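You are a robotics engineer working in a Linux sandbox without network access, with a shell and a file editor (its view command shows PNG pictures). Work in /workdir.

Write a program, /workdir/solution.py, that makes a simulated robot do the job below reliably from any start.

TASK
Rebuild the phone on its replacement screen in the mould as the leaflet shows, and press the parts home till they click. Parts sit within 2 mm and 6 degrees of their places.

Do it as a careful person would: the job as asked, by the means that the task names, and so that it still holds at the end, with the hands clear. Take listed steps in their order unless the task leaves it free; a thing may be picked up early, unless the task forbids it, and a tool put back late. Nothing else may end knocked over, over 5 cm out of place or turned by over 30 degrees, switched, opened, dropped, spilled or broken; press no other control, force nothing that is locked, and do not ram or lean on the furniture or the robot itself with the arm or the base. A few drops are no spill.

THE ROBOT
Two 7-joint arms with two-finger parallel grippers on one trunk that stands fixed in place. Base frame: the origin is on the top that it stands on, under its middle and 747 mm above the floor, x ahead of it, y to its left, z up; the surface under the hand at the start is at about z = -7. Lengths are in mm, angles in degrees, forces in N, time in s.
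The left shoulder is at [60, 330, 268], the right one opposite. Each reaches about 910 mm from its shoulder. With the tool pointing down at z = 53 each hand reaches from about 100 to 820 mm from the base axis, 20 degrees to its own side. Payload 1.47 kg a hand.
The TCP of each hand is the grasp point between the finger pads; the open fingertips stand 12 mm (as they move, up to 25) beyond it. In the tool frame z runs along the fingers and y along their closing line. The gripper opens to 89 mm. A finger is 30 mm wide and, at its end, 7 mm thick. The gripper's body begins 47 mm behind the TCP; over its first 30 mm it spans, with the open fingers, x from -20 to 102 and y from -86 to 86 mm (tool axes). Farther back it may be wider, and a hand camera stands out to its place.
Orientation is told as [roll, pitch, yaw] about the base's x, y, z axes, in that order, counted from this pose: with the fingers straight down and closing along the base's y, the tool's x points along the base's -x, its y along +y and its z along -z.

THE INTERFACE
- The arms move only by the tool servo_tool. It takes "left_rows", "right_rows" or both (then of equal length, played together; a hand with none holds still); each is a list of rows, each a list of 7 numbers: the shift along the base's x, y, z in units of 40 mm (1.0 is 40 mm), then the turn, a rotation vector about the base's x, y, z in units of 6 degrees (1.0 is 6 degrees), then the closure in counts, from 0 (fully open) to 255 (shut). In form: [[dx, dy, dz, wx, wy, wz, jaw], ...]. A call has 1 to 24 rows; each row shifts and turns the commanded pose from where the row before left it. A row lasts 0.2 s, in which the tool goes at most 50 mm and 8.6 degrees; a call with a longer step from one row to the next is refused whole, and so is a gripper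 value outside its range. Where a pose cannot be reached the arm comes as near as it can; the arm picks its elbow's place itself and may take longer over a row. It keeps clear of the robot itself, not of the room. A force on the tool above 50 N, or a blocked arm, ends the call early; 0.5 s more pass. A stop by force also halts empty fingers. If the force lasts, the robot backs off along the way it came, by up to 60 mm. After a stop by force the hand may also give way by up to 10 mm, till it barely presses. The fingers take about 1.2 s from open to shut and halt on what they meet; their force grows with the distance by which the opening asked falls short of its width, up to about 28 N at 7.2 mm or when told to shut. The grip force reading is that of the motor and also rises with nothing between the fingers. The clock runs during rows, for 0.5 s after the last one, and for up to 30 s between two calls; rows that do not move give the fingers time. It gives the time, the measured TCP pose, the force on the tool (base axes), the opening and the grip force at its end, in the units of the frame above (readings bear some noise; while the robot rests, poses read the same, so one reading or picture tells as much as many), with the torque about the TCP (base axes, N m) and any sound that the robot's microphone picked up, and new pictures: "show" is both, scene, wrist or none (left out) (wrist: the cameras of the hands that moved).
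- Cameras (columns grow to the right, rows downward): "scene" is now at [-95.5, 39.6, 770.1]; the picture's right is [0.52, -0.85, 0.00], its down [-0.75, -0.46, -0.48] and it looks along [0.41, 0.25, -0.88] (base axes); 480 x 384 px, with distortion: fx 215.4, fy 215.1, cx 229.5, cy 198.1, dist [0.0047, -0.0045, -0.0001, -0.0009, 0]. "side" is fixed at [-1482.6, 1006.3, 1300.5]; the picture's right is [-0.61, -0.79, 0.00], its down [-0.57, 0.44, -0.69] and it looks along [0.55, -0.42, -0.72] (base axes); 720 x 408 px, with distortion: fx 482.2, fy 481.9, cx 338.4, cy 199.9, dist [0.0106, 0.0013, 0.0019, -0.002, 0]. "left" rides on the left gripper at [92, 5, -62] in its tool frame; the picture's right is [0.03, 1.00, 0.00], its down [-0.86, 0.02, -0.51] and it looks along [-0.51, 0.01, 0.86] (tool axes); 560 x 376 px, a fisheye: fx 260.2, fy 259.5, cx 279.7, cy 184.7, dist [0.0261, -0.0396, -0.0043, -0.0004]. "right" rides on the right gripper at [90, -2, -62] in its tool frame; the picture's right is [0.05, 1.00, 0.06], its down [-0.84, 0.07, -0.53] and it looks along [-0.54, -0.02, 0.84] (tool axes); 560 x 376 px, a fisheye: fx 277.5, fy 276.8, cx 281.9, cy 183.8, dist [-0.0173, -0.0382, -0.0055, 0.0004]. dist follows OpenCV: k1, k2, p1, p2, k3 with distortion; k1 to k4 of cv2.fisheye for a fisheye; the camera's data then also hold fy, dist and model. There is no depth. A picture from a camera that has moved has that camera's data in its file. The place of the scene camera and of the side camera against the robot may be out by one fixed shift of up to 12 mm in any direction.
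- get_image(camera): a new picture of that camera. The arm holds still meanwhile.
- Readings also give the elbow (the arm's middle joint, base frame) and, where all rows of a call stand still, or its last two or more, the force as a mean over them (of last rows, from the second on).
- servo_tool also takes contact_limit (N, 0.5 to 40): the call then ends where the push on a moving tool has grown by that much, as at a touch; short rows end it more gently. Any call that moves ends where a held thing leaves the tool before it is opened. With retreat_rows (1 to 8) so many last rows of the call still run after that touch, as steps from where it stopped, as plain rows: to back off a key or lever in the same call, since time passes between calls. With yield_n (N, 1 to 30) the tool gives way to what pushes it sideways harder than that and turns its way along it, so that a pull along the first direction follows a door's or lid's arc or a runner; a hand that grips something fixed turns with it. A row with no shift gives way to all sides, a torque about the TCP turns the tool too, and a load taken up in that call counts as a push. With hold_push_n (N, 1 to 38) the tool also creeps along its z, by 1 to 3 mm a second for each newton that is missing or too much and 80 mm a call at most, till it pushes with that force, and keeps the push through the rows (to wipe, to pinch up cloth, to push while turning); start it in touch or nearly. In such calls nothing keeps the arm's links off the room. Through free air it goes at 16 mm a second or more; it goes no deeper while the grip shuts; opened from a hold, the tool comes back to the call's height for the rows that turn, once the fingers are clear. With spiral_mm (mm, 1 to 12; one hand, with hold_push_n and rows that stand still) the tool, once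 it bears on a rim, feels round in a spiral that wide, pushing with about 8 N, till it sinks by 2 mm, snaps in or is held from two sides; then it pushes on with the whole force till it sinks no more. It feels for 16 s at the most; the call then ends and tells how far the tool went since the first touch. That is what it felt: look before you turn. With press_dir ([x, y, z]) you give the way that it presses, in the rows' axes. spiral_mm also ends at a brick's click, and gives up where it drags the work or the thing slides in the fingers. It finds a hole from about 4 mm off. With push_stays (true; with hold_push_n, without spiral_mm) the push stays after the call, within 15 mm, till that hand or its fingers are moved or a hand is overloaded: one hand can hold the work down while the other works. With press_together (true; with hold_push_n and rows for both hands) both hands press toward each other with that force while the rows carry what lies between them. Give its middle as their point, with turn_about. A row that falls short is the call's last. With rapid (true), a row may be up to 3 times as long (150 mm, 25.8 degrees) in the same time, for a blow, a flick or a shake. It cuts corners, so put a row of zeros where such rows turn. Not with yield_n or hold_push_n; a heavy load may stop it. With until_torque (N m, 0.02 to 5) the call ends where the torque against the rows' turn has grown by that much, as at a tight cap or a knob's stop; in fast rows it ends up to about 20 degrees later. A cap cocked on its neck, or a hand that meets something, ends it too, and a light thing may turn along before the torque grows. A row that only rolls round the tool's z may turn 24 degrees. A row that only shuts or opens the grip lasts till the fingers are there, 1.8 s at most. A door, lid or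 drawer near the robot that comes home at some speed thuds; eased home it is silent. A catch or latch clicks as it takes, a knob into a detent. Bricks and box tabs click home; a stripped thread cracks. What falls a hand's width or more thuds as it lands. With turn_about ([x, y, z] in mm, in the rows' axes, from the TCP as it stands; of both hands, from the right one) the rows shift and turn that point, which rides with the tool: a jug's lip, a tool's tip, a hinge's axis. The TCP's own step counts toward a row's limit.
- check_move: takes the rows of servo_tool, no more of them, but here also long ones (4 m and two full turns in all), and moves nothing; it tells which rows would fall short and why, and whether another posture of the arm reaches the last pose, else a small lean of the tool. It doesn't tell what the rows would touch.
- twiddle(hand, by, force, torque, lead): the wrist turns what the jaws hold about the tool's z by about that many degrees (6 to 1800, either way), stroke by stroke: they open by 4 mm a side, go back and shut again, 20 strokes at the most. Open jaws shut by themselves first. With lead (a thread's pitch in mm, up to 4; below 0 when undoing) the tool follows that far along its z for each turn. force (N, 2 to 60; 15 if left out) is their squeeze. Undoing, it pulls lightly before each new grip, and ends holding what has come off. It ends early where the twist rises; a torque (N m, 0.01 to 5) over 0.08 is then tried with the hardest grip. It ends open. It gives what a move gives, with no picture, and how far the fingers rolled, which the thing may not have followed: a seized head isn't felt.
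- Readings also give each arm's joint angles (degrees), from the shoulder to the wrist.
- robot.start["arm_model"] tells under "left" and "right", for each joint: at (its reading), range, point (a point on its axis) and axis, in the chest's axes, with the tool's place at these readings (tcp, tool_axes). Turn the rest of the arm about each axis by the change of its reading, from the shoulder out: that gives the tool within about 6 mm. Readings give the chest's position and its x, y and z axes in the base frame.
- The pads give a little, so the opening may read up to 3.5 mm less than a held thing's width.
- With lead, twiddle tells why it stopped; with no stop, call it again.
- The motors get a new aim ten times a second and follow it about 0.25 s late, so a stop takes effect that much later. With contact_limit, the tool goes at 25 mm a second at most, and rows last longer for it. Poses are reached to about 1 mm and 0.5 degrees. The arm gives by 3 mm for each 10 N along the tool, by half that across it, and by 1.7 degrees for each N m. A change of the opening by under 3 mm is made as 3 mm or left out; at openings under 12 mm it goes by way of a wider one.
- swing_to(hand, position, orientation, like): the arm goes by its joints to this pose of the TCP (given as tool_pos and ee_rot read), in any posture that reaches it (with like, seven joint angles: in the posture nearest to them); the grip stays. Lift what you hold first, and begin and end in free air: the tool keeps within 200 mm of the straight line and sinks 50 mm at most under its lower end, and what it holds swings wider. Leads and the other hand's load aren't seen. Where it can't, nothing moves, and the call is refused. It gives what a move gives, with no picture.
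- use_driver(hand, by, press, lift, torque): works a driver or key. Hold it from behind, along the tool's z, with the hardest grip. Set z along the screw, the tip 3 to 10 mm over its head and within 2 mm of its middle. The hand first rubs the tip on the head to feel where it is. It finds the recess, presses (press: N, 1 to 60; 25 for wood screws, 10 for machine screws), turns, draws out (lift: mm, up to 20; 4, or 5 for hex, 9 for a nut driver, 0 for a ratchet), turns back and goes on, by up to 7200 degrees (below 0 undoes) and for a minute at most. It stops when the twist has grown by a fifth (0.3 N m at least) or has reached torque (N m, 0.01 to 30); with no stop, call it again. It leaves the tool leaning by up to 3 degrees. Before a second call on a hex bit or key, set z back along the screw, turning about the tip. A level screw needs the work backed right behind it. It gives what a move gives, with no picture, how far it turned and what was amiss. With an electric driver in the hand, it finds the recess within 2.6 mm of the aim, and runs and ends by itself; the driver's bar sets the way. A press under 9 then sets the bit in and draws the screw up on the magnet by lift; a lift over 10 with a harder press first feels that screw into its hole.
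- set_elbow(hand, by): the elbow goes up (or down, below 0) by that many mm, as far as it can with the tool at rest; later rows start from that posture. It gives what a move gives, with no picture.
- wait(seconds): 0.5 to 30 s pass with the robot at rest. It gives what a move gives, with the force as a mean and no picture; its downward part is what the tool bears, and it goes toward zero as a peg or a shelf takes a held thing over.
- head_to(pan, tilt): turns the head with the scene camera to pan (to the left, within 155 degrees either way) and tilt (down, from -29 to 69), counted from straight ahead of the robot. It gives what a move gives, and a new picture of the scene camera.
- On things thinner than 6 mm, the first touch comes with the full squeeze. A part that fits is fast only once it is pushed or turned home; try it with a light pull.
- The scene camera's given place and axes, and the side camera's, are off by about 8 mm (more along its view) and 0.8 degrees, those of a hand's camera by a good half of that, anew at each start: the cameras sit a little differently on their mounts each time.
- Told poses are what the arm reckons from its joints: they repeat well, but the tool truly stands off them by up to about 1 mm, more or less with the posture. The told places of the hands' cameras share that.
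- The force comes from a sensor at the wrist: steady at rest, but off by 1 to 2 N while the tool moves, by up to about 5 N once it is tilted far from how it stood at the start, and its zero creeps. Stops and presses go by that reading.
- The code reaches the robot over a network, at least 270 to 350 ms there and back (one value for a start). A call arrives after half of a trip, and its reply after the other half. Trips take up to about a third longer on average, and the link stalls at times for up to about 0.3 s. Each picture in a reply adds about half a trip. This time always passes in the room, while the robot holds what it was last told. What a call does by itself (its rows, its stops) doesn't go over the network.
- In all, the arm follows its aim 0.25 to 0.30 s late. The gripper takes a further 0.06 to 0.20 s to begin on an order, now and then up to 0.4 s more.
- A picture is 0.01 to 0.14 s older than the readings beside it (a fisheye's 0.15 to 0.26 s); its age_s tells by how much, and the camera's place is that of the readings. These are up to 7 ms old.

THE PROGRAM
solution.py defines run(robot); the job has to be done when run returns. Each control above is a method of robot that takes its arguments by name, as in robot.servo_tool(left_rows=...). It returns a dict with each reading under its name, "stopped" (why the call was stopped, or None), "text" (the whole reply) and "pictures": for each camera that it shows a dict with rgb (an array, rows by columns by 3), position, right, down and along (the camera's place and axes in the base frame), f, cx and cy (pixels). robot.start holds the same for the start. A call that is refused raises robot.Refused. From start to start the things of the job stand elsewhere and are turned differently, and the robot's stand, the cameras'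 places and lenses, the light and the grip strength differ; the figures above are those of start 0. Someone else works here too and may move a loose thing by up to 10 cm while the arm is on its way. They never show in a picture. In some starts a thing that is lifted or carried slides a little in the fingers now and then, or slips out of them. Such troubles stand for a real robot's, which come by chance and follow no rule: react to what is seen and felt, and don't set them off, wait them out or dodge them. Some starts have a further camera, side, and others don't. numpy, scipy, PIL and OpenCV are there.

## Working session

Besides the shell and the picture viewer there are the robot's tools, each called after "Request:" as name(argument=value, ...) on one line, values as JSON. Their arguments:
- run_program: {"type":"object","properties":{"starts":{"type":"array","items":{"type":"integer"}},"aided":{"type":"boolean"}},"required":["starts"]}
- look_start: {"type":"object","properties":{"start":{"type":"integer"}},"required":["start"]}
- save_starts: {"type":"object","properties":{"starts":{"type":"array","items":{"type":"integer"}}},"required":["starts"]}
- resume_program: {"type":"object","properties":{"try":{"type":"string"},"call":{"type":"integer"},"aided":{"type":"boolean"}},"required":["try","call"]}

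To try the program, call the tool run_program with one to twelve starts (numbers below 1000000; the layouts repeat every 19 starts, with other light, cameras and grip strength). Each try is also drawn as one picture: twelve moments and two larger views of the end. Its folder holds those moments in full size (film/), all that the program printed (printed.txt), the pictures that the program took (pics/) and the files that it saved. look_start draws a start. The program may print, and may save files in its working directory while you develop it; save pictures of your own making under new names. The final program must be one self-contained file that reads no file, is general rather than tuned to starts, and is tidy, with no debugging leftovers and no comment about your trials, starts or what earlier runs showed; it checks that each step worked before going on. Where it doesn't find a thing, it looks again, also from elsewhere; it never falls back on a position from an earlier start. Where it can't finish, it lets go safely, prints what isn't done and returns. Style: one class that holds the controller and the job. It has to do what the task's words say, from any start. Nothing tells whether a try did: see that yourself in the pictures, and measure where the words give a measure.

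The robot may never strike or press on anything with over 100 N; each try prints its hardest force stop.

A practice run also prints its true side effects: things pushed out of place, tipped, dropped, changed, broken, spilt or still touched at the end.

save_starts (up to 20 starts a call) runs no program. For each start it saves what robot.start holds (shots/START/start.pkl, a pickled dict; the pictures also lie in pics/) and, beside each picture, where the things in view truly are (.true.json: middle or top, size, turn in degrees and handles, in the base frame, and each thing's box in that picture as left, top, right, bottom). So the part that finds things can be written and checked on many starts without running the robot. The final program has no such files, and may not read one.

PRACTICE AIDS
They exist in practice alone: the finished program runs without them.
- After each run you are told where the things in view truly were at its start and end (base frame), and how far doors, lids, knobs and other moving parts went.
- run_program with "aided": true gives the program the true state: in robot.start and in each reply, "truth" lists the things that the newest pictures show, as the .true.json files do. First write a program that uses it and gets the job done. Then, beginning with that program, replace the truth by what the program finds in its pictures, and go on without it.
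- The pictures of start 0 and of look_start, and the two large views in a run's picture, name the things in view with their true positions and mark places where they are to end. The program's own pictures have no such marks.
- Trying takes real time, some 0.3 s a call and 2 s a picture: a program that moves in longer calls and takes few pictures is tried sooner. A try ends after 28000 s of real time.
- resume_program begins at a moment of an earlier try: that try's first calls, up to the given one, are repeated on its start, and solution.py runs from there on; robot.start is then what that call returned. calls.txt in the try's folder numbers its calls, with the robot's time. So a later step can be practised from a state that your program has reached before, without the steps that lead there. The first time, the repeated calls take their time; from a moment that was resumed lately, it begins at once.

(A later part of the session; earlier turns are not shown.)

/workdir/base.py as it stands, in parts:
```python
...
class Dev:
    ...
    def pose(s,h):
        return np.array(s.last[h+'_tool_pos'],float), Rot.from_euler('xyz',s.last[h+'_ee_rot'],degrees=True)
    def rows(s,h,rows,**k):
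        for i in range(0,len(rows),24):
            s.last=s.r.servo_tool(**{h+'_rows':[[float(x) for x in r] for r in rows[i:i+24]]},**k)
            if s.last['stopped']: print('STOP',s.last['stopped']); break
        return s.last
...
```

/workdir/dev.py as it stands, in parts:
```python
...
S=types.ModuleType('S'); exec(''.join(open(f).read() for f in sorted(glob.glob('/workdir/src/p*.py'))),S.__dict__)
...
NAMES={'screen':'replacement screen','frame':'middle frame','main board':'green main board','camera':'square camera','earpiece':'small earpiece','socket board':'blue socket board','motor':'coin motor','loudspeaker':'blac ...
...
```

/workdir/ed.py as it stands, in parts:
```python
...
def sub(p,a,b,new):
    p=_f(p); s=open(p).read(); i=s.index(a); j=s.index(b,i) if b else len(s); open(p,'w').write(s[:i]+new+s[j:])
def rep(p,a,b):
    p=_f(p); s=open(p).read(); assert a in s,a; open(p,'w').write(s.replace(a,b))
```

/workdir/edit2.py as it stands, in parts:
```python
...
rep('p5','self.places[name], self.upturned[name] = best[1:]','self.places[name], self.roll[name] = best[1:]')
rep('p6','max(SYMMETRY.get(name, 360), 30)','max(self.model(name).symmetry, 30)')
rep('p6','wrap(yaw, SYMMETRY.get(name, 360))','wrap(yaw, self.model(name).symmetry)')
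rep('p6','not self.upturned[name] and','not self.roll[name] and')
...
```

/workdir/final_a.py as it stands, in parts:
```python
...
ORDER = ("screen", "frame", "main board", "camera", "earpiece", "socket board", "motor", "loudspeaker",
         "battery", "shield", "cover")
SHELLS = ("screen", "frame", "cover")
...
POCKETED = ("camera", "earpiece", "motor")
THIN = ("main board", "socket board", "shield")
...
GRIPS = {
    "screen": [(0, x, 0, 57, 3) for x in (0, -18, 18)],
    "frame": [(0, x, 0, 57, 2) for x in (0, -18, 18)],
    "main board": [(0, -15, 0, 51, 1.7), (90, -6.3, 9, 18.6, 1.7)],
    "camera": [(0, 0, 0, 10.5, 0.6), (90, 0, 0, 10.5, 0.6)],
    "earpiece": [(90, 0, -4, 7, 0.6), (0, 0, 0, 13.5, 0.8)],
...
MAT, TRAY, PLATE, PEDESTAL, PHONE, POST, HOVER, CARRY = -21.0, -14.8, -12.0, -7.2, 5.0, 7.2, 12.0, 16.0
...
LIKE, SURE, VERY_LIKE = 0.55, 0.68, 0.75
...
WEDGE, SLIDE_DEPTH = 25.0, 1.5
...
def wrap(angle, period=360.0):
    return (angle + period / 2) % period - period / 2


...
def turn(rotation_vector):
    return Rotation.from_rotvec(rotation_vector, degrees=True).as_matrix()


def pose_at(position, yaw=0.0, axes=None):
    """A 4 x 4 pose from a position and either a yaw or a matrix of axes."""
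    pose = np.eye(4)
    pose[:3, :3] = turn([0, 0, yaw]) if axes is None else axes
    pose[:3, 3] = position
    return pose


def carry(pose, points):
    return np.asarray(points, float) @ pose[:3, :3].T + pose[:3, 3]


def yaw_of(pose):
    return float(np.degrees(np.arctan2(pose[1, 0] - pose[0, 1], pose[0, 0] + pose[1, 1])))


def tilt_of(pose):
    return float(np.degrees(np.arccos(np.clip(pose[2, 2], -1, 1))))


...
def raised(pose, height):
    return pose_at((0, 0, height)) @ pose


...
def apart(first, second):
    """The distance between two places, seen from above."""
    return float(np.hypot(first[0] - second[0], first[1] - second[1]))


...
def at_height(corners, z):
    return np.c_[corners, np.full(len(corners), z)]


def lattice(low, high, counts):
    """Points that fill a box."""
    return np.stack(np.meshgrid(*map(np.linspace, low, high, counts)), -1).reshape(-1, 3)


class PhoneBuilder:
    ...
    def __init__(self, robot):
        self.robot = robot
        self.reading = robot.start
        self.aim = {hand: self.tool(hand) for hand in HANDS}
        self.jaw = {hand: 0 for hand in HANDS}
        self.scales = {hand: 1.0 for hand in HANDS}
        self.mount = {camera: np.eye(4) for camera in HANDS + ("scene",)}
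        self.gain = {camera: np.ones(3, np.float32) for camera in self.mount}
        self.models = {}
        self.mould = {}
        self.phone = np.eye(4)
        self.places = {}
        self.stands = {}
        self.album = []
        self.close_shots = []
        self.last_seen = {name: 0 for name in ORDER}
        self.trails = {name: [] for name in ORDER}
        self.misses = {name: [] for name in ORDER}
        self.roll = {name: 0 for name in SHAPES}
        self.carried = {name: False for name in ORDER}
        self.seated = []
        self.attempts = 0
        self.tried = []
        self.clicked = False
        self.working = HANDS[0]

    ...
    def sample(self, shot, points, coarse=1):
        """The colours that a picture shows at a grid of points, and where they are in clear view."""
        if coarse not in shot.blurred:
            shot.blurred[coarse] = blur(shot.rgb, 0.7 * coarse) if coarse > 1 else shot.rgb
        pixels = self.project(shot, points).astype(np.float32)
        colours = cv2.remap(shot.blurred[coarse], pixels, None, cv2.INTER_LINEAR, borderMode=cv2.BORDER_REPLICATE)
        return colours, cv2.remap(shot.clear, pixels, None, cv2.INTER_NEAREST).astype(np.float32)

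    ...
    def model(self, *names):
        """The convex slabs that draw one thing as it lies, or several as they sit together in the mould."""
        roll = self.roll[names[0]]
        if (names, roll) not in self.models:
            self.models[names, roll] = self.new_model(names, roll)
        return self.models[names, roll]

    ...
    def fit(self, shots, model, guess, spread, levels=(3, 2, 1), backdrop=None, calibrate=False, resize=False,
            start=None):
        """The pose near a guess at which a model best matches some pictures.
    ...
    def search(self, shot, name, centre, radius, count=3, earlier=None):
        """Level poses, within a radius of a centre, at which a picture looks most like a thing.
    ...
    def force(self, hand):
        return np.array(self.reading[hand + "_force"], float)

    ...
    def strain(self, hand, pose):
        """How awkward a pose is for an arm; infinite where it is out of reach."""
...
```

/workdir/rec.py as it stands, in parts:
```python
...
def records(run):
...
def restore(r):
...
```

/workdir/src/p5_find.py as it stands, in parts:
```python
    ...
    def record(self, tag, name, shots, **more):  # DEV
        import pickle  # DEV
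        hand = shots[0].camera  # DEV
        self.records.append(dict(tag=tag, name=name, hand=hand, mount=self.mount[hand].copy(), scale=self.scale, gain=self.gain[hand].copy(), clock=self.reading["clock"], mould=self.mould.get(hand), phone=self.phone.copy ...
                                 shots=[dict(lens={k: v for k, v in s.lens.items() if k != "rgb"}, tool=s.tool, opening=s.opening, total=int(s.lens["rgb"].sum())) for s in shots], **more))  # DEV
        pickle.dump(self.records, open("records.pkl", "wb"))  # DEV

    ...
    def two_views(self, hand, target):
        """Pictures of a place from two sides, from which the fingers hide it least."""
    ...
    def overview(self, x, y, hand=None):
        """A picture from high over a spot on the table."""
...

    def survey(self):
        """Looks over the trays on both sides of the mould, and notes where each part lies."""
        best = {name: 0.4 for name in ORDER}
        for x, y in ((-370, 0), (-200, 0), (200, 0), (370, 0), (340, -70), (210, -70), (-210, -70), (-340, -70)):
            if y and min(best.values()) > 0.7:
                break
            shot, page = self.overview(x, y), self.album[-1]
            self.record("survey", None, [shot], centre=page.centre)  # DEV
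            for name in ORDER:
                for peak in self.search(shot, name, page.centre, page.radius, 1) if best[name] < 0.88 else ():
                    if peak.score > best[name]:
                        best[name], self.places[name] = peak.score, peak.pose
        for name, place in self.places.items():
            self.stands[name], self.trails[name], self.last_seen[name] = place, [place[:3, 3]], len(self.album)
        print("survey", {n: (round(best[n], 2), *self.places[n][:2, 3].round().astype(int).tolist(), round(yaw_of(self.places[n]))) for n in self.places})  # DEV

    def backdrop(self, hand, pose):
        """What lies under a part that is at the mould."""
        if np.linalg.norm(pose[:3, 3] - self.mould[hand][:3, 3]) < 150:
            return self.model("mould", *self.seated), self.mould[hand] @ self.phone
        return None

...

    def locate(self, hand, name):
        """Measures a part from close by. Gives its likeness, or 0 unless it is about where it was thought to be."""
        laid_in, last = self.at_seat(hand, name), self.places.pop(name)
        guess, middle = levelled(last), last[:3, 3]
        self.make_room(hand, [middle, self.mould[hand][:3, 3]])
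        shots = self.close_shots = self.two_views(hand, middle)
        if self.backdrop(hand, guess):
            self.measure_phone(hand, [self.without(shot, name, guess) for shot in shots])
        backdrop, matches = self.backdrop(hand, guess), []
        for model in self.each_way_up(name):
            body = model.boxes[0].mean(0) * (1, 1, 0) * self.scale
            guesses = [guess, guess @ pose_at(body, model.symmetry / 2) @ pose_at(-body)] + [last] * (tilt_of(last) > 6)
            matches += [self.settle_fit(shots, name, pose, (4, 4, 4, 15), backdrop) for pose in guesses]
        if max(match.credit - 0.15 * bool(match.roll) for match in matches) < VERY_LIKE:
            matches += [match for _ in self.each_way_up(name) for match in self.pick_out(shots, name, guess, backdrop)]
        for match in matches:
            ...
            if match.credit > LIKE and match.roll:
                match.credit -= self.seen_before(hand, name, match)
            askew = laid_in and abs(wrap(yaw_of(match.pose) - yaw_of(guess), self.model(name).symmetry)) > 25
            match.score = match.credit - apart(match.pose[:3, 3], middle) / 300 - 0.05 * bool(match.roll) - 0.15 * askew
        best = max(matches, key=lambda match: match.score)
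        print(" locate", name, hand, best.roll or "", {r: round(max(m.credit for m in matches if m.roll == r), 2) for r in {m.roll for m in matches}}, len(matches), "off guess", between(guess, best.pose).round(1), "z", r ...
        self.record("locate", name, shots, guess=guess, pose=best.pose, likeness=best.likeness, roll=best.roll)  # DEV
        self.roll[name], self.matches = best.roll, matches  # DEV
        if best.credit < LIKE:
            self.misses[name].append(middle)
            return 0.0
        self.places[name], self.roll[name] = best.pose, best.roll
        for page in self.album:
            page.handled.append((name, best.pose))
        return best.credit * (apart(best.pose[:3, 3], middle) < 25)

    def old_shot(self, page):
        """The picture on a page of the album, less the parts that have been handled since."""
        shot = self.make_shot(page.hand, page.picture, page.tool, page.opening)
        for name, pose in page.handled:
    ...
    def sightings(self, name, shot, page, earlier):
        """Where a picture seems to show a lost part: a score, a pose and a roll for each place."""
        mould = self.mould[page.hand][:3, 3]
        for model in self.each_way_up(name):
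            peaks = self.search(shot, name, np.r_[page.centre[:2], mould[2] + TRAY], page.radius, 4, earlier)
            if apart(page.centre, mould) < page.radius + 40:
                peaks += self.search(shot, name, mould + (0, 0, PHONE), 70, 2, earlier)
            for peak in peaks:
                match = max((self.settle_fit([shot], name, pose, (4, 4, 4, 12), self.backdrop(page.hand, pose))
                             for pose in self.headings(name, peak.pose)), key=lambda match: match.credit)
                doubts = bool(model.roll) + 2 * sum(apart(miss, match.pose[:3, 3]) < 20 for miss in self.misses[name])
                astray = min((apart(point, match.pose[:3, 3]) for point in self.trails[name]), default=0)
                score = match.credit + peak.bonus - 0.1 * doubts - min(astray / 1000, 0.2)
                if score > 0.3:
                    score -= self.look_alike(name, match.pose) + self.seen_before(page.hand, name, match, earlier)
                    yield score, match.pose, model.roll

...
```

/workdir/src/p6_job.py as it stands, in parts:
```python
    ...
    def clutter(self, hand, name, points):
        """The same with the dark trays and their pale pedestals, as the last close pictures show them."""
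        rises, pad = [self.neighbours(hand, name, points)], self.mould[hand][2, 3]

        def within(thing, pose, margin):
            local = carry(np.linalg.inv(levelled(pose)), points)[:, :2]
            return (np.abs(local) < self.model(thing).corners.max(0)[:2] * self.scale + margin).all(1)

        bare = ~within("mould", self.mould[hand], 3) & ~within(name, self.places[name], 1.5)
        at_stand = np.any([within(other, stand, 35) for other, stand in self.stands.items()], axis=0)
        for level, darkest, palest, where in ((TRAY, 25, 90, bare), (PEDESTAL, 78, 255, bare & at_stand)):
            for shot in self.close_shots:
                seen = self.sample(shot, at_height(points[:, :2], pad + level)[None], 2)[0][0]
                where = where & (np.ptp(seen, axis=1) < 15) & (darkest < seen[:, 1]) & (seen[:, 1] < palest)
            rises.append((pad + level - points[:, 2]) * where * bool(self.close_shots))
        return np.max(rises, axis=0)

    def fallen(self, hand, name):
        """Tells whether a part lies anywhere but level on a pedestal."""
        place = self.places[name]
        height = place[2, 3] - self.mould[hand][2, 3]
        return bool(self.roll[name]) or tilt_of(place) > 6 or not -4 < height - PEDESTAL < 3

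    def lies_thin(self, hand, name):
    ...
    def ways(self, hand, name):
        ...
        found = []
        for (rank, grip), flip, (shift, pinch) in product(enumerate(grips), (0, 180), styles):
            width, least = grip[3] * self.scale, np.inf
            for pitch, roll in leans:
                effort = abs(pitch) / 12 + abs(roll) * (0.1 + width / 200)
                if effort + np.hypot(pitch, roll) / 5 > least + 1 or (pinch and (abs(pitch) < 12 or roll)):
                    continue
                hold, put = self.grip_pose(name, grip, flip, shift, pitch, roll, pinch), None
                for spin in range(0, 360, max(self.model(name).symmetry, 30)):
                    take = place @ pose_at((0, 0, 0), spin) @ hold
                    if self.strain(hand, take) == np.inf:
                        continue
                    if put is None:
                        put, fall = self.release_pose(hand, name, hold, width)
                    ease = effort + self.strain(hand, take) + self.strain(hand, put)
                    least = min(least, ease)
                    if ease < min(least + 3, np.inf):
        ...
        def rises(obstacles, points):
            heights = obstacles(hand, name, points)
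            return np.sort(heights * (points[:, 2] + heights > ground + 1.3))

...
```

```bash
cd /workdir; cat > u67.py <<'E'
from rec import *
runs=[d.split('/')[-1] for d in sorted(glob.glob('runs/046*')+glob.glob('runs/052*'))]
for run in runs[int(sys.argv[1])::2]:
    R=[r for r in records(run) if r['tag']=='survey']; T={t['name']:t for r in R for t in r['truth']}; t=T['steel shield']; tr=[];ph=[]
    for r in R:
        B,(s,)=restore(r)
        for p in B.search(s,'shield',r['centre'],164,3):
            m=max((B.fit([s],B.model('shield'),p.pose@S.pose_at((0,0,0),a),(4,4,.01,.01,.01,8),(2,1)) for a in (0,180)),key=lambda m:m.credit)
            (tr if S.apart(p.pose[:3,3],t['centre'])<10 else ph).append((round(p.score,2),round(float(m.credit),2),int(S.apart(p.pose[:3,3],t['centre']))))
    print(run[-4:],'true',[x[:2] for x in sorted(tr)[::-1][:2]],'false',sorted(ph)[::-1][:2],max([x[1] for x in ph]))
E
python3 u67.py 0 & python3 u67.py 1; wait
```

```text
t113 true [(0.93, 0.93), (0.84, 0.94)] false [(0.77, 0.65, 157), (0.76, 0.82, 609)] 0.87
t117 true [(0.91, 0.95)] false [(0.8, 0.75, 466), (0.79, 0.79, 108)] 0.82
t120 true [(0.9, 0.93), (0.86, 0.92)] false [(0.77, 0.69, 116), (0.76, 0.66, 132)] 0.84
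t129 true [(0.86, 0.92)] false [(0.79, 0.68, 675), (0.78, 0.78, 667)] 0.81
1020 true [(0.74, 0.78)] false [(0.76, 0.8, 544), (0.74, 0.7, 584)] 0.86
1025 true [(0.92, 0.92), (0.84, 0.91)] false [(0.76, 0.86, 143), (0.75, 0.83, 609)] 0.86
1034 true [(0.78, 0.92)] false [(0.79, 0.76, 616), (0.75, 0.77, 555)] 0.87
1036 true [(0.91, 0.92), (0.9, 0.93)] false [(0.81, 0.84, 608), (0.81, 0.8, 606)] 0.87
t114 true [(0.95, 0.94), (0.94, 0.95)] false [(0.8, 0.72, 567), (0.77, 0.77, 566)] 0.87
t118 true [(0.92, 0.91), (0.89, 0.85)] false [(0.76, 0.51, 478), (0.75, 0.77, 616)] 0.92
t121 true [(0.93, 0.95), (0.8, 0.9)] false [(0.79, 0.75, 580), (0.76, 0.68, 585)] 0.86
t130 true [(0.93, 0.94), (0.91, 0.94)] false [(0.75, 0.86, 226), (0.75, 0.84, 153)] 0.87
1024 true [(0.94, 0.9), (0.91, 0.94)] false [(0.74, 0.76, 530), (0.74, 0.6, 642)] 0.9
1032 true [(0.92, 0.93), (0.88, 0.94)] false [(0.76, 0.65, 115), (0.76, 0.63, 131)] 0.84
1035 true [(0.93, 0.94), (0.89, 0.97)] false [(0.76, 0.7, 127), (0.75, 0.78, 110)] 0.82
1037 true [(0.93, 0.94), (0.91, 0.93)] false [(0.79, 0.71, 490), (0.76, 0.69, 556)] 0.85
```

```bash
cd /workdir && python3 - <<'E'
from ed import *
rep('p2','''        self.stands = {}
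''','''        self.stands = {}
        self.row_heading = 0.0
''')
sub('p5','''    def survey(self''','''    def backdrop''','''    def in_row(self, name, pose, heading):
        """How well, from 0 to 1, a place for one of the small parts lines up with the others along a heading."""
        along, across = np.abs(carry(np.linalg.inv(pose_at(pose[:3, 3], heading)), np.reshape(
            [stand[:3, 3] for other, stand in self.stands.items() if other not in (name, *SHELLS)], (-1, 3)))).T[:2]
        return min(np.sum(np.clip(1.2 - across / 15, 0, 1) * (along < 220)) / 2.5, 1) * (name not in SHELLS)

    def survey(self):
        """Looks over the rests on both sides of the mould, and notes where each part lies."""
        peaks = {name: [] for name in ORDER}

        def best(name):
            return max((peak.score for peak in peaks[name]), default=0)

        for x, y in ((-370, 0), (-200, 0), (200, 0), (370, 0), (340, -70), (210, -70), (-210, -70), (-340, -70)):
            if y and min(map(best, ORDER)) > 0.7:
                break
            shot, page = self.overview(x, y), self.album[-1]
            self.record("survey", None, [shot], centre=page.centre)  # DEV
            for name in ORDER:
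                if best(name) < 0.88:
                    peaks[name] += self.search(shot, name, page.centre, page.radius, 3)
        self.note_stands({name: found for name, found in peaks.items() if best(name) > 0.4})
        print("survey", self.row_heading, {n: (round(best(n), 2), *self.places[n][:2, 3].round().astype(int).tolist(), round(yaw_of(self.places[n]))) for n in self.places})  # DEV

    def note_stands(self, peaks):
        """Chooses a place for each part among those that look like it; the small parts stand in rows."""
        self.stands = {name: max(found, key=lambda peak: peak.score).pose for name, found in peaks.items()}
        votes = [sum(self.in_row(*stand, heading) for stand in self.stands.items()) for heading in range(180)]
        self.row_heading = np.argmax(sum(np.roll(votes, step) for step in range(-4, 5)))
        for name, found in peaks.items():
            place = max(found, key=lambda peak: peak.score + 0.2 * self.in_row(name, peak.pose, self.row_heading)).pose
            self.places[name] = self.stands[name] = place
            self.trails[name], self.last_seen[name] = [place[:3, 3]], len(self.album)

''')
rep('p5','''                score = match.credit + peak.bonus - 0.1 * doubts - min(astray / 1000, 0.2)
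''','''                score = match.credit + peak.bonus - 0.1 * doubts - min(astray / 1000, 0.2)
                if not self.carried[name] and match.credit > LIKE:
                    score += 0.3 * self.in_row(name, match.pose, self.row_heading)
''')
rep('p5','''        if best.credit < LIKE:
            self.misses[name].append(middle)
            return 0.0
        self.places[name], self.roll[name] = best.pose, best.roll
''','''        self.places[name], self.roll[name] = best.pose, best.roll
        if best.credit < self.least_credit(hand, name):
            self.misses[name].append(middle)
            del self.places[name]
            return 0.0
        if not self.carried[name] and not self.fallen(hand, name):
            self.stands[name] = best.pose
''')
rep('p5','''    def locate(self, hand, name):''','''    def least_credit(self, hand, name):
        """How well a match has to fit; more is asked of the first sight of a part, above all off the pedestals."""
        if self.carried[name] or name in SHELLS:
            return LIKE
        return max(SURE + 0.12 * self.fallen(hand, name) - 0.03 * len(self.misses[name]), LIKE)

    def locate(self, hand, name):''')
rep('p5','''        shots = self.close_shots = self.two_views(hand, middle)
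''','''        shots = self.two_views(hand, middle)
        self.close_shots = [(shot, self.pale_level(shot, middle)) for shot in shots]
''')
rep('p5','''    def least_credit(self''','''    def pale_level(self, shot, centre):
        """The brightness that parts a rest's dark top from its pale pedestals, round a place in a picture."""
        seen, clear = self.sample(shot, centre + lattice((-40, -40, 0), (40, 40, 0), (21, 21, 1))[None], 2)
        greys = seen[(clear > 0) & (np.ptp(seen, axis=-1) < 15), 1]
        return 1.45 * np.clip(np.percentile(np.r_[greys, 50], 40), 50, 80) + 5

    def least_credit(self''')
sub('p6','''        for level, darkest, palest, where''','''            rises.append((pad''','''        for level, where in ((TRAY, bare), (PEDESTAL, bare & at_stand)):
            for shot, pale in self.close_shots:
                seen = self.sample(shot, at_height(points[:, :2], pad + level)[None], 2)[0][0]
                darkest, palest = (25, pale + 12) if level == TRAY else (pale, 255)
                where = where & (np.ptp(seen, axis=1) < 15) & (darkest < seen[:, 1]) & (seen[:, 1] < palest)
''')
rep('p6','''"""The same with the dark trays and their pale''','''"""The same with the dark rests and their pale''')
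rep('p6','''        height = place[2, 3] - self.mould[hand][2, 3]
        return bool(self.roll[name]) or tilt_of(place) > 6 or not -4 < height - PEDESTAL < 3
''','''        height = place[2, 3] - self.mould[hand][2, 3] + 2 * (name == "cover")  # The cover's rim hangs down.
        return bool(self.roll[name]) or tilt_of(place) > 6 or not -4 < height - PEDESTAL < 4.5

    def overhangs(self, hand, name, tool, width):
        """Tells whether a small part is wider than its pedestal between the fingers, so that they can go deeper."""
        across = np.abs(turn([0, 0, yaw_of(tool) - self.row_heading])[:2, 1])
        pedestal = 0.8 * self.scale * np.ptp(self.model(name).corners, axis=0)[:2] @ across
        return name in POCKETED and not self.fallen(hand, name) and pedestal < 0.96 * width
''')
rep('p6','''max(self.model(name).symmetry, 30)):''','''max(self.model(name).symmetry, 30 if fallen else 15)):''')
rep('p6''' + crosswise + 2 * narrow
''',''' + crosswise + 2 * narrow
''')
rep('p6','''        crosswise = (grip != GRIPS[name][0] and not fallen) * (4 if name in THIN else 1)
''','''        crosswise = (grip != GRIPS[name][0] and not fallen) * (4 if name in THIN else 1)
        crosswise += name in POCKETED and not fallen and not self.overhangs(hand, name, take, width)
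''')
rep('p6','''        rest, bottom = self.force(hand), raised(way.take, -1.5 * fallen)
''','''        rest = self.force(hand)
        bottom = raised(way.take, -1.5 * fallen - 0.8 * self.overhangs(hand, name, way.take, way.width))
''')
rep('p6','''            cost += self.strain(hand, pose) + 3 * min(rubbing, 6) + 3 * self.tried.count(key)
            found.append(SimpleNamespace(pose=pose, cost=cost, key=key, wedge=number > 3))
''','''            blunt = number > 3 and tilt_of(pose) < WEDGE - 8
            cost += self.strain(hand, pose) + 3 * min(rubbing, 6) + 3 * self.tried.count(key) + 15 * blunt
            found.append(SimpleNamespace(pose=pose, cost=cost, key=key, wedge=number > 3))
''')
E
grep -n "close_shots" src/*.py | cut -c1-140; grep -n "regrip" -B2 -A4 src/p6_job.py | cut -c1-130
cat > u68.py <<'E'
# replay the survey from recorded pictures
from rec import *
S.print=lambda *a,**k:None
for run in sys.argv[1:]:
    R=[r for r in records(run) if r['tag']=='survey']; T={t['name']:t for r in R for t in r['truth']}; it=iter(R); B,_=restore(R[0]); B.places={}; B.record=lambda *a,**k:None
    def ov(x,y):
        r=next(it); _,(s,)=restore(r); B.album.append(types.SimpleNamespace(centre=r['centre'],radius=164)); return s
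    B.overview=ov; B.survey()
    print(run[-4:],'heading error',S.wrap(B.row_heading-T['component rest']['yaw'],180) if 'component rest' in T else None,'worst',max((int(S.apart(B.places[n][:3,3],T[NAMES[n]]['centre'])),n) for n in B.places if NAMES[n] in T),'in_row',[round(float(B.in_row(n,p,B.row_heading)),1) for n,p in B.places.items() if n not in S.SHELLS])
E
python3 u68.py 052_start1020 052_start1036 052_start1037 052_start1025 046_start113 046_start117 & python3 u68.py 052_start1034 052_start1035 052_start1024 052_start1032 046_start114 046_start121; wait
```

```text
src/p2_helpers.py:130:        self.close_shots = []
src/p5_find.py:209:        shots = self.close_shots = self.two_views(hand, middle)
src/p6_job.py:42:            for shot in self.close_shots:
src/p6_job.py:45:            rises.append((pad + level - points[:, 2]) * where * bool(self.close_shots))
src/p6_job.py:454:        self.close_shots = []
272-        self.close_on(hand, way.width)
273-        if not touched and self.opening(hand) > way.width + 1.2:
274:            print("regrip", self.opening(hand), end=" ")  # DEV
275-            self.jaws(hand, opening)
276-            self.play(hand, [raised(self.aim[hand], max(GRIPS[name][0][4], 1.2))] * 3)
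277-            self.close_on(hand, way.width)
278-        slip, self.carried[name] = between(way.take, self.tool(hand)), True  File "<stdin>", line 111
    ''')
    ^
SyntaxError: unterminated triple-quoted string literal (detected at line 111)
Traceback (most recent call last):
  File "/workdir/u68.py", line 9, in <module>
    print(run[-4:],'heading error',S.wrap(B.row_heading-T['component rest']['yaw'],180) if 'component rest' in T else None,'worst',max((int(S.apart(B.places[n][:3,3],T[NAMES[n]]['centre'])),n) for n in B.places if NAMES[n] in T),'in_row',[round(float(B.in_row(n,p,B.row_heading)),1) for n,p in B.places.items() if n not in S.SHELLS])
                                          ^^^^^^^^^^^^^
AttributeError: 'PhoneBuilder' object has no attribute 'row_heading'
Traceback (most recent call last):
  File "/workdir/u68.py", line 9, in <module>
    print(run[-4:],'heading error',S.wrap(B.row_heading-T['component rest']['yaw'],180) if 'component rest' in T else None,'worst',max((int(S.apart(B.places[n][:3,3],T[NAMES[n]]['centre'])),n) for n in B.places if NAMES[n] in T),'in_row',[round(float(B.in_row(n,p,B.row_heading)),1) for n,p in B.places.items() if n not in S.SHELLS])
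                                          ^^^^^^^^^^^^^
AttributeError: 'PhoneBuilder' object has no attribute 'row_heading'
```

```bash
cd /workdir && grep -c row_heading src/p5_find.py; python3 - <<'E'
from ed import *
rep('p2','''        self.stands = {}
''','''        self.stands = {}
        self.row_heading = 0.0
''')
sub('p5','''    def survey(self''','''    def backdrop''','''    def in_row(self, name, pose, heading):
        """How well, from 0 to 1, a place for one of the small parts lines up with the others along a heading."""
        others = [stand[:3, 3] for other, stand in self.stands.items() if other not in (name, *SHELLS)]
        along, across, _ = np.abs((np.reshape(others, (-1, 3)) - pose[:3, 3]) @ turn([0, 0, heading])).T
        return min(np.sum(np.clip(1.2 - across / 15, 0, 1) * (along < 220)) / 2.5, 1) * (name not in SHELLS)

    def survey(self):
        """Looks over the rests on both sides of the mould, and notes where each part lies."""
        peaks = {name: [] for name in ORDER}

        def best(name):
            return max((peak.score for peak in peaks[name]), default=0)

        for x, y in ((-370, 0), (-200, 0), (200, 0), (370, 0), (340, -70), (210, -70), (-210, -70), (-340, -70)):
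            if y and min(map(best, ORDER)) > 0.7:
                break
            shot, page = self.overview(x, y), self.album[-1]
            self.record("survey", None, [shot], centre=page.centre)  # DEV
            for name in ORDER:
                if best(name) < 0.88:
                    peaks[name] += self.search(shot, name, page.centre, page.radius, 3)
        self.note_stands({name: found for name, found in peaks.items() if best(name) > 0.4})
        print("survey", self.row_heading, {n: (round(best(n), 2), *self.places[n][:2, 3].round().astype(int).tolist(), round(yaw_of(self.places[n]))) for n in self.places})  # DEV

    def note_stands(self, peaks):
        """Chooses a place for each part among those that look like it; the small parts stand in rows."""
        self.stands = {name: max(found, key=lambda peak: peak.score).pose for name, found in peaks.items()}
        votes = [sum(self.in_row(*stand, heading) for stand in self.stands.items()) for heading in range(180)]
        self.row_heading = np.argmax(sum(np.roll(votes, step) for step in range(-4, 5)))
        for name, found in peaks.items():
            place = max(found, key=lambda peak: peak.score + 0.2 * self.in_row(name, peak.pose, self.row_heading)).pose
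            self.places[name] = self.stands[name] = place
            self.trails[name], self.last_seen[name] = [place[:3, 3]], len(self.album)

''')
rep('p5','''                score = match.credit + peak.bonus - 0.1 * doubts - min(astray / 1000, 0.2)
''','''                score = match.credit + peak.bonus - 0.1 * doubts - min(astray / 1000, 0.2)
                if not self.carried[name] and match.credit > LIKE:
                    score += 0.3 * self.in_row(name, match.pose, self.row_heading)
''')
rep('p5','''        if best.credit < LIKE:
            self.misses[name].append(middle)
            return 0.0
        self.places[name], self.roll[name] = best.pose, best.roll
''','''        self.places[name], self.roll[name] = best.pose, best.roll
        if best.credit < self.least_credit(hand, name):
            self.misses[name].append(middle)
            del self.places[name]
            return 0.0
        if not self.carried[name] and not self.fallen(hand, name):
            self.stands[name] = best.pose
''')
rep('p5','''    def locate(self, hand, name):''','''    def pale_level(self, shot, centre):
        """The brightness that parts a rest's dark top from its pale pedestals, round a place in a picture."""
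        seen, clear = self.sample(shot, centre + lattice((-40, -40, 0), (40, 40, 0), (21, 21, 1))[None], 2)
        greys = seen[(clear > 0) & (np.ptp(seen, axis=-1) < 15), 1]
        return 1.45 * np.clip(np.percentile(np.r_[greys, 50], 40), 50, 80) + 5

    def least_credit(self, hand, name):
        """How well a match has to fit; more is asked of the first sight of a part, above all off the pedestals."""
        if self.carried[name] or name in SHELLS:
            return LIKE
        return max(SURE + 0.12 * self.fallen(hand, name) - 0.03 * len(self.misses[name]), LIKE)

    def locate(self, hand, name):''')
rep('p5','''        shots = self.close_shots = self.two_views(hand, middle)
''','''        shots = self.two_views(hand, middle)
        self.close_shots = [(shot, self.pale_level(shot, middle)) for shot in shots]
''')
sub('p6','''        for level, darkest, palest, where''','''            rises.append((pad''','''        for level, where in ((TRAY, bare), (PEDESTAL, bare & at_stand)):
            for shot, pale in self.close_shots:
                seen = self.sample(shot, at_height(points[:, :2], pad + level)[None], 2)[0][0]
                darkest, palest = (25, pale + 12) if level == TRAY else (pale, 255)
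                where = where & (np.ptp(seen, axis=1) < 15) & (darkest < seen[:, 1]) & (seen[:, 1] < palest)
''')
rep('p6','The same with the dark trays and their pale','The same with the dark rests and their pale')
rep('p6','''        height = place[2, 3] - self.mould[hand][2, 3]
        return bool(self.roll[name]) or tilt_of(place) > 6 or not -4 < height - PEDESTAL < 3
''','''        height = place[2, 3] - self.mould[hand][2, 3] + 2 * (name == "cover")  # The cover's rim hangs down.
        return bool(self.roll[name]) or tilt_of(place) > 6 or not -4 < height - PEDESTAL < 4.5

    def overhangs(self, hand, name, tool, width):
        """Tells whether a small part is wider than its pedestal between the fingers, so that they can go deeper."""
        across = np.abs(turn([0, 0, yaw_of(tool) - self.row_heading])[:2, 1])
        pedestal = 0.8 * self.scale * np.ptp(self.model(name).corners, axis=0)[:2] @ across
        return name in POCKETED and not self.fallen(hand, name) and pedestal < 0.96 * width
''')
rep('p6','max(self.model(name).symmetry, 30)):','max(self.model(name).symmetry, 30 if fallen else 15)):')
rep('p6','''        crosswise = (grip != GRIPS[name][0] and not fallen) * (4 if name in THIN else 1)
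''','''        crosswise = (grip != GRIPS[name][0] and not fallen) * (4 if name in THIN else 1)
        crosswise += name in POCKETED and not fallen and not self.overhangs(hand, name, take, width)
''')
rep('p6','''        rest, bottom = self.force(hand), raised(way.take, -1.5 * fallen)
''','''        deeper = 0.8 * self.overhangs(hand, name, way.take, way.width)
        rest, bottom = self.force(hand), raised(way.take, -1.5 * fallen - deeper)
''')
rep('p6','max(GRIPS[name][0][4], 1.2))] * 3)','max(GRIPS[name][0][4], 1.2) + deeper)] * 3)')
E
./build.sh; python3 u68.py 052_start1020 052_start1036 052_start1037 052_start1025 046_start113 046_start117 & python3 u68.py 052_start1034 052_start1035 052_start1024 052_start1032 046_start114 046_start121; wait
```

```text
0
1020 heading error 0.0 worst (23, 'cover') in_row [1.0, 1.0, 1.0, 1.0, 1.0, 1.0, 1.0, 1.0]
1036 heading error -1.0 worst (5, 'camera') in_row [1.0, 1.0, 1.0, 1.0, 1.0, 1.0, 1.0, 1.0]
1037 heading error 0.0 worst (4, 'shield') in_row [1.0, 1.0, 1.0, 1.0, 1.0, 1.0, 1.0, 1.0]
1025 heading error 0.0 worst (4, 'cover') in_row [1.0, 1.0, 1.0, 1.0, 1.0, 1.0, 1.0, 1.0]
t113 heading error 0.0 worst (3, 'frame') in_row [1.0, 1.0, 1.0, 1.0, 1.0, 1.0, 1.0, 1.0]
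t117 heading error 0.0 worst (2, 'camera') in_row [1.0, 1.0, 1.0, 1.0, 1.0, 1.0, 1.0, 1.0]
1034 heading error -1.0 worst (2, 'cover') in_row [1.0, 1.0, 1.0, 1.0, 1.0, 1.0, 1.0, 1.0]
1035 heading error -1.0 worst (7, 'cover') in_row [1.0, 1.0, 1.0, 1.0, 1.0, 1.0, 1.0, 1.0]
1024 heading error 1.0 worst (3, 'cover') in_row [1.0, 1.0, 1.0, 1.0, 1.0, 1.0, 1.0, 1.0]
1032 heading error 1.0 worst (7, 'shield') in_row [1.0, 1.0, 1.0, 1.0, 1.0, 1.0, 1.0, 1.0]
t114 heading error 0.0 worst (3, 'screen') in_row [1.0, 1.0, 1.0, 1.0, 1.0, 1.0, 1.0, 1.0]
t121 heading error -1.0 worst (2, 'socket board') in_row [1.0, 1.0, 1.0, 1.0, 1.0, 1.0, 1.0, 1.0]
```

```bash
cd /workdir && ls && wc -l src/*.py && cat build.sh final.sh && grep -n "def resting_poses" -A32 src/*.py
```

```text
__pycache__
ba1.py
base.py
build.sh
cal9.pkl
cand1.pkl
cand2.5.pkl
chk.py
cr.py
d2.py
dev.py
drops.py
e.py
e1.py
e2.py
e3.py
e4.py
e5.py
e6.py
e7.py
e8.py
e9.py
e_clear.py
e_collect.py
e_depth.py
e_drop.py
e_flip.py
e_lab.py
e_nudge.py
e_rev.py
ed.py
edit1.py
edit2.py
fallen.pkl
fin.py
final.sh
final_a.py
fits.pkl
gains.pkl
geo.py
kin.py
lab.py
lay.py
leafs.py
lg.sh
lint.py
mk.sh
moulds.pkl
o1.txt
o2.txt
pics
rec.py
runs
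rv.py
rw.py
sh.py
shots
sim2d.py
solution.py
src
src_ctx10a
src_ctx3
src_ctx4
src_ctx6a
src_ctx7a
src_ctx8a
src_ctx9a
src_ctx9b
start0
summ.py
t1.py
t2.py
t3.py
t4.py
t5.py
t6.py
t7.py
t8.py
t9.py
tr.py
tz.py
u1.py
u10.py
u11.py
u12.py
u13.py
u14.py
u15.py
u16.py
u17.py
u18.py
u19.py
u2.py
u20.py
u21.py
u22.py
u23.py
u24.py
u25.py
u26.py
u27.py
u28.py
u29.py
u3.py
u30.py
u31.py
u32.py
u33.py
u34.py
u35.py
u36.py
u37.py
u38.py
u39.py
u4.py
u40.py
u41.py
u42.py
u43.py
u44.py
u45.py
u5.py
u50.py
u51.py
u52.py
u53.py
u54.py
u55.py
u56.py
u57.py
u58.py
u59.py
u6.py
u60.py
u61.py
u62.py
u63.py
u64.py
u65.py
u66.py
u67.py
u68.py
u7.py
u8.py
u9.py
v
x0.py
x1.py
    12 src/p0_head.py
   122 src/p1_models.py
    64 src/p1b_consts.py
   148 src/p2_helpers.py
   335 src/p3_vision.py
   248 src/p4_motion.py
   342 src/p5_find.py
   538 src/p6_job.py
  1809 total
#!/bin/bash
# build.sh [experiment.py]  -> solution.py
cd /workdir; if [ -n "$1" ]; then cat src/p*.py x0.py $1 > solution.py; else cat src/p*.py > solution.py; fi; python3 -m py_compile solution.py
#!/bin/bash
# final.sh -> solution.py without DEV lines
cd /workdir; cat src/p*.py | grep -v '# DEV$' > solution.py; python3 -m py_compile solution.py && echo built $(wc -l < solution.py) lines
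awk 'length > 120 {print FILENAME": "FNR": "length}' solution.py; grep -n "DEV\|pickle\|open(\|truth" solution.py; python3 lint.py
src/p6_job.py:182:    def resting_poses(self, hand, name, place, bearing=None):
src/p6_job.py-183-        """The ways in which the shut fingers can rest on a part and on nothing else, the best first.
src/p6_job.py-184-
src/p6_job.py-185-        To push it toward a bearing they may lean on its rear edge, like a wedge, instead of on its top.
src/p6_job.py-186-        """
src/p6_job.py-187-        yaw, x, y = PRESSES.get(name, (0, 0, 0))
src/p6_job.py-188-        model, at_seat, found = self.model(name), self.at_seat(self.working, name), []
src/p6_job.py-189-        top = carry(place, np.r_[model.boxes[0].mean(0)[:2], model.corners[:, 2].max()] * self.scale)
src/p6_job.py-190-        styles = [(top, yaw_of(place) + yaw + 90 * quarter, 0 if at_seat else 18, quarter % 2) for quarter in range(4)]
src/p6_job.py-191-        if bearing is not None and (name in POCKETED or not at_seat):
src/p6_job.py-192-            rear = self.rear_spot(name, place, bearing)
src/p6_job.py-193-            gain = 12 if abs(self.floor_under(name) - self.mould[hand][2, 3] - TRAY) < 2.5 else 4
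src/p6_job.py-194-            styles += [(rear, bearing + 180, WEDGE, -gain), (rear, bearing, -WEDGE, 1 - gain)]
src/p6_job.py-195-        for number, (spot, heading, pitch, cost) in enumerate(styles):
src/p6_job.py-196-            middle = carry(place, (x * self.scale, y * self.scale, 0)) if number in (0, 2) else spot
src/p6_job.py-197-            pose = moved(pose_at(middle, heading), (0, 0, 0, 0, pitch, 0))
src/p6_job.py-198-            for _ in range(3):
src/p6_job.py-199-                pose = self.leaned_in_reach(hand, pose, 7.0)
src/p6_job.py-200-                tips = self.fingertips(pose, 0)
src/p6_job.py-201-                lowest = tips[tips[:, 2] < tips[:, 2].min() + 0.3].mean(0)
src/p6_job.py-202-                pose[:3, 3] += (spot - lowest) * ((1, 1, 1) if tilt_of(pose) > 1.5 else (0, 0, 1))
src/p6_job.py-203-            key = (name, "rest", hand, number)
src/p6_job.py-204-            rubbing = self.clutter(hand, name, self.fingertips(pose, 0, 0.5)).max()
src/p6_job.py-205-            cost += self.strain(hand, pose) + 3 * min(rubbing, 6) + 3 * self.tried.count(key)
src/p6_job.py-206-            found.append(SimpleNamespace(pose=pose, cost=cost, key=key, wedge=number > 3))
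src/p6_job.py-207-        return sorted(found, key=lambda way: way.cost)
src/p6_job.py-208-
src/p6_job.py-209-    def open_ground(self, hand, name):
src/p6_job.py-210-        """A pose near a hemmed-in part to which it can be slid, with more room for the fingers."""
src/p6_job.py-211-        place, corners = levelled(self.places[name]), self.model(name).corners * self.scale
src/p6_job.py-212-        floor = raised(place, self.floor_under(name) + 2 - place[2, 3])
src/p6_job.py-213-        body, room = (carry(floor, lattice(corners.min(0) - margin, corners.max(0) + margin, (15, 15, 1)) * (1, 1, 0))
src/p6_job.py-214-                      for margin in (0, 14))
```

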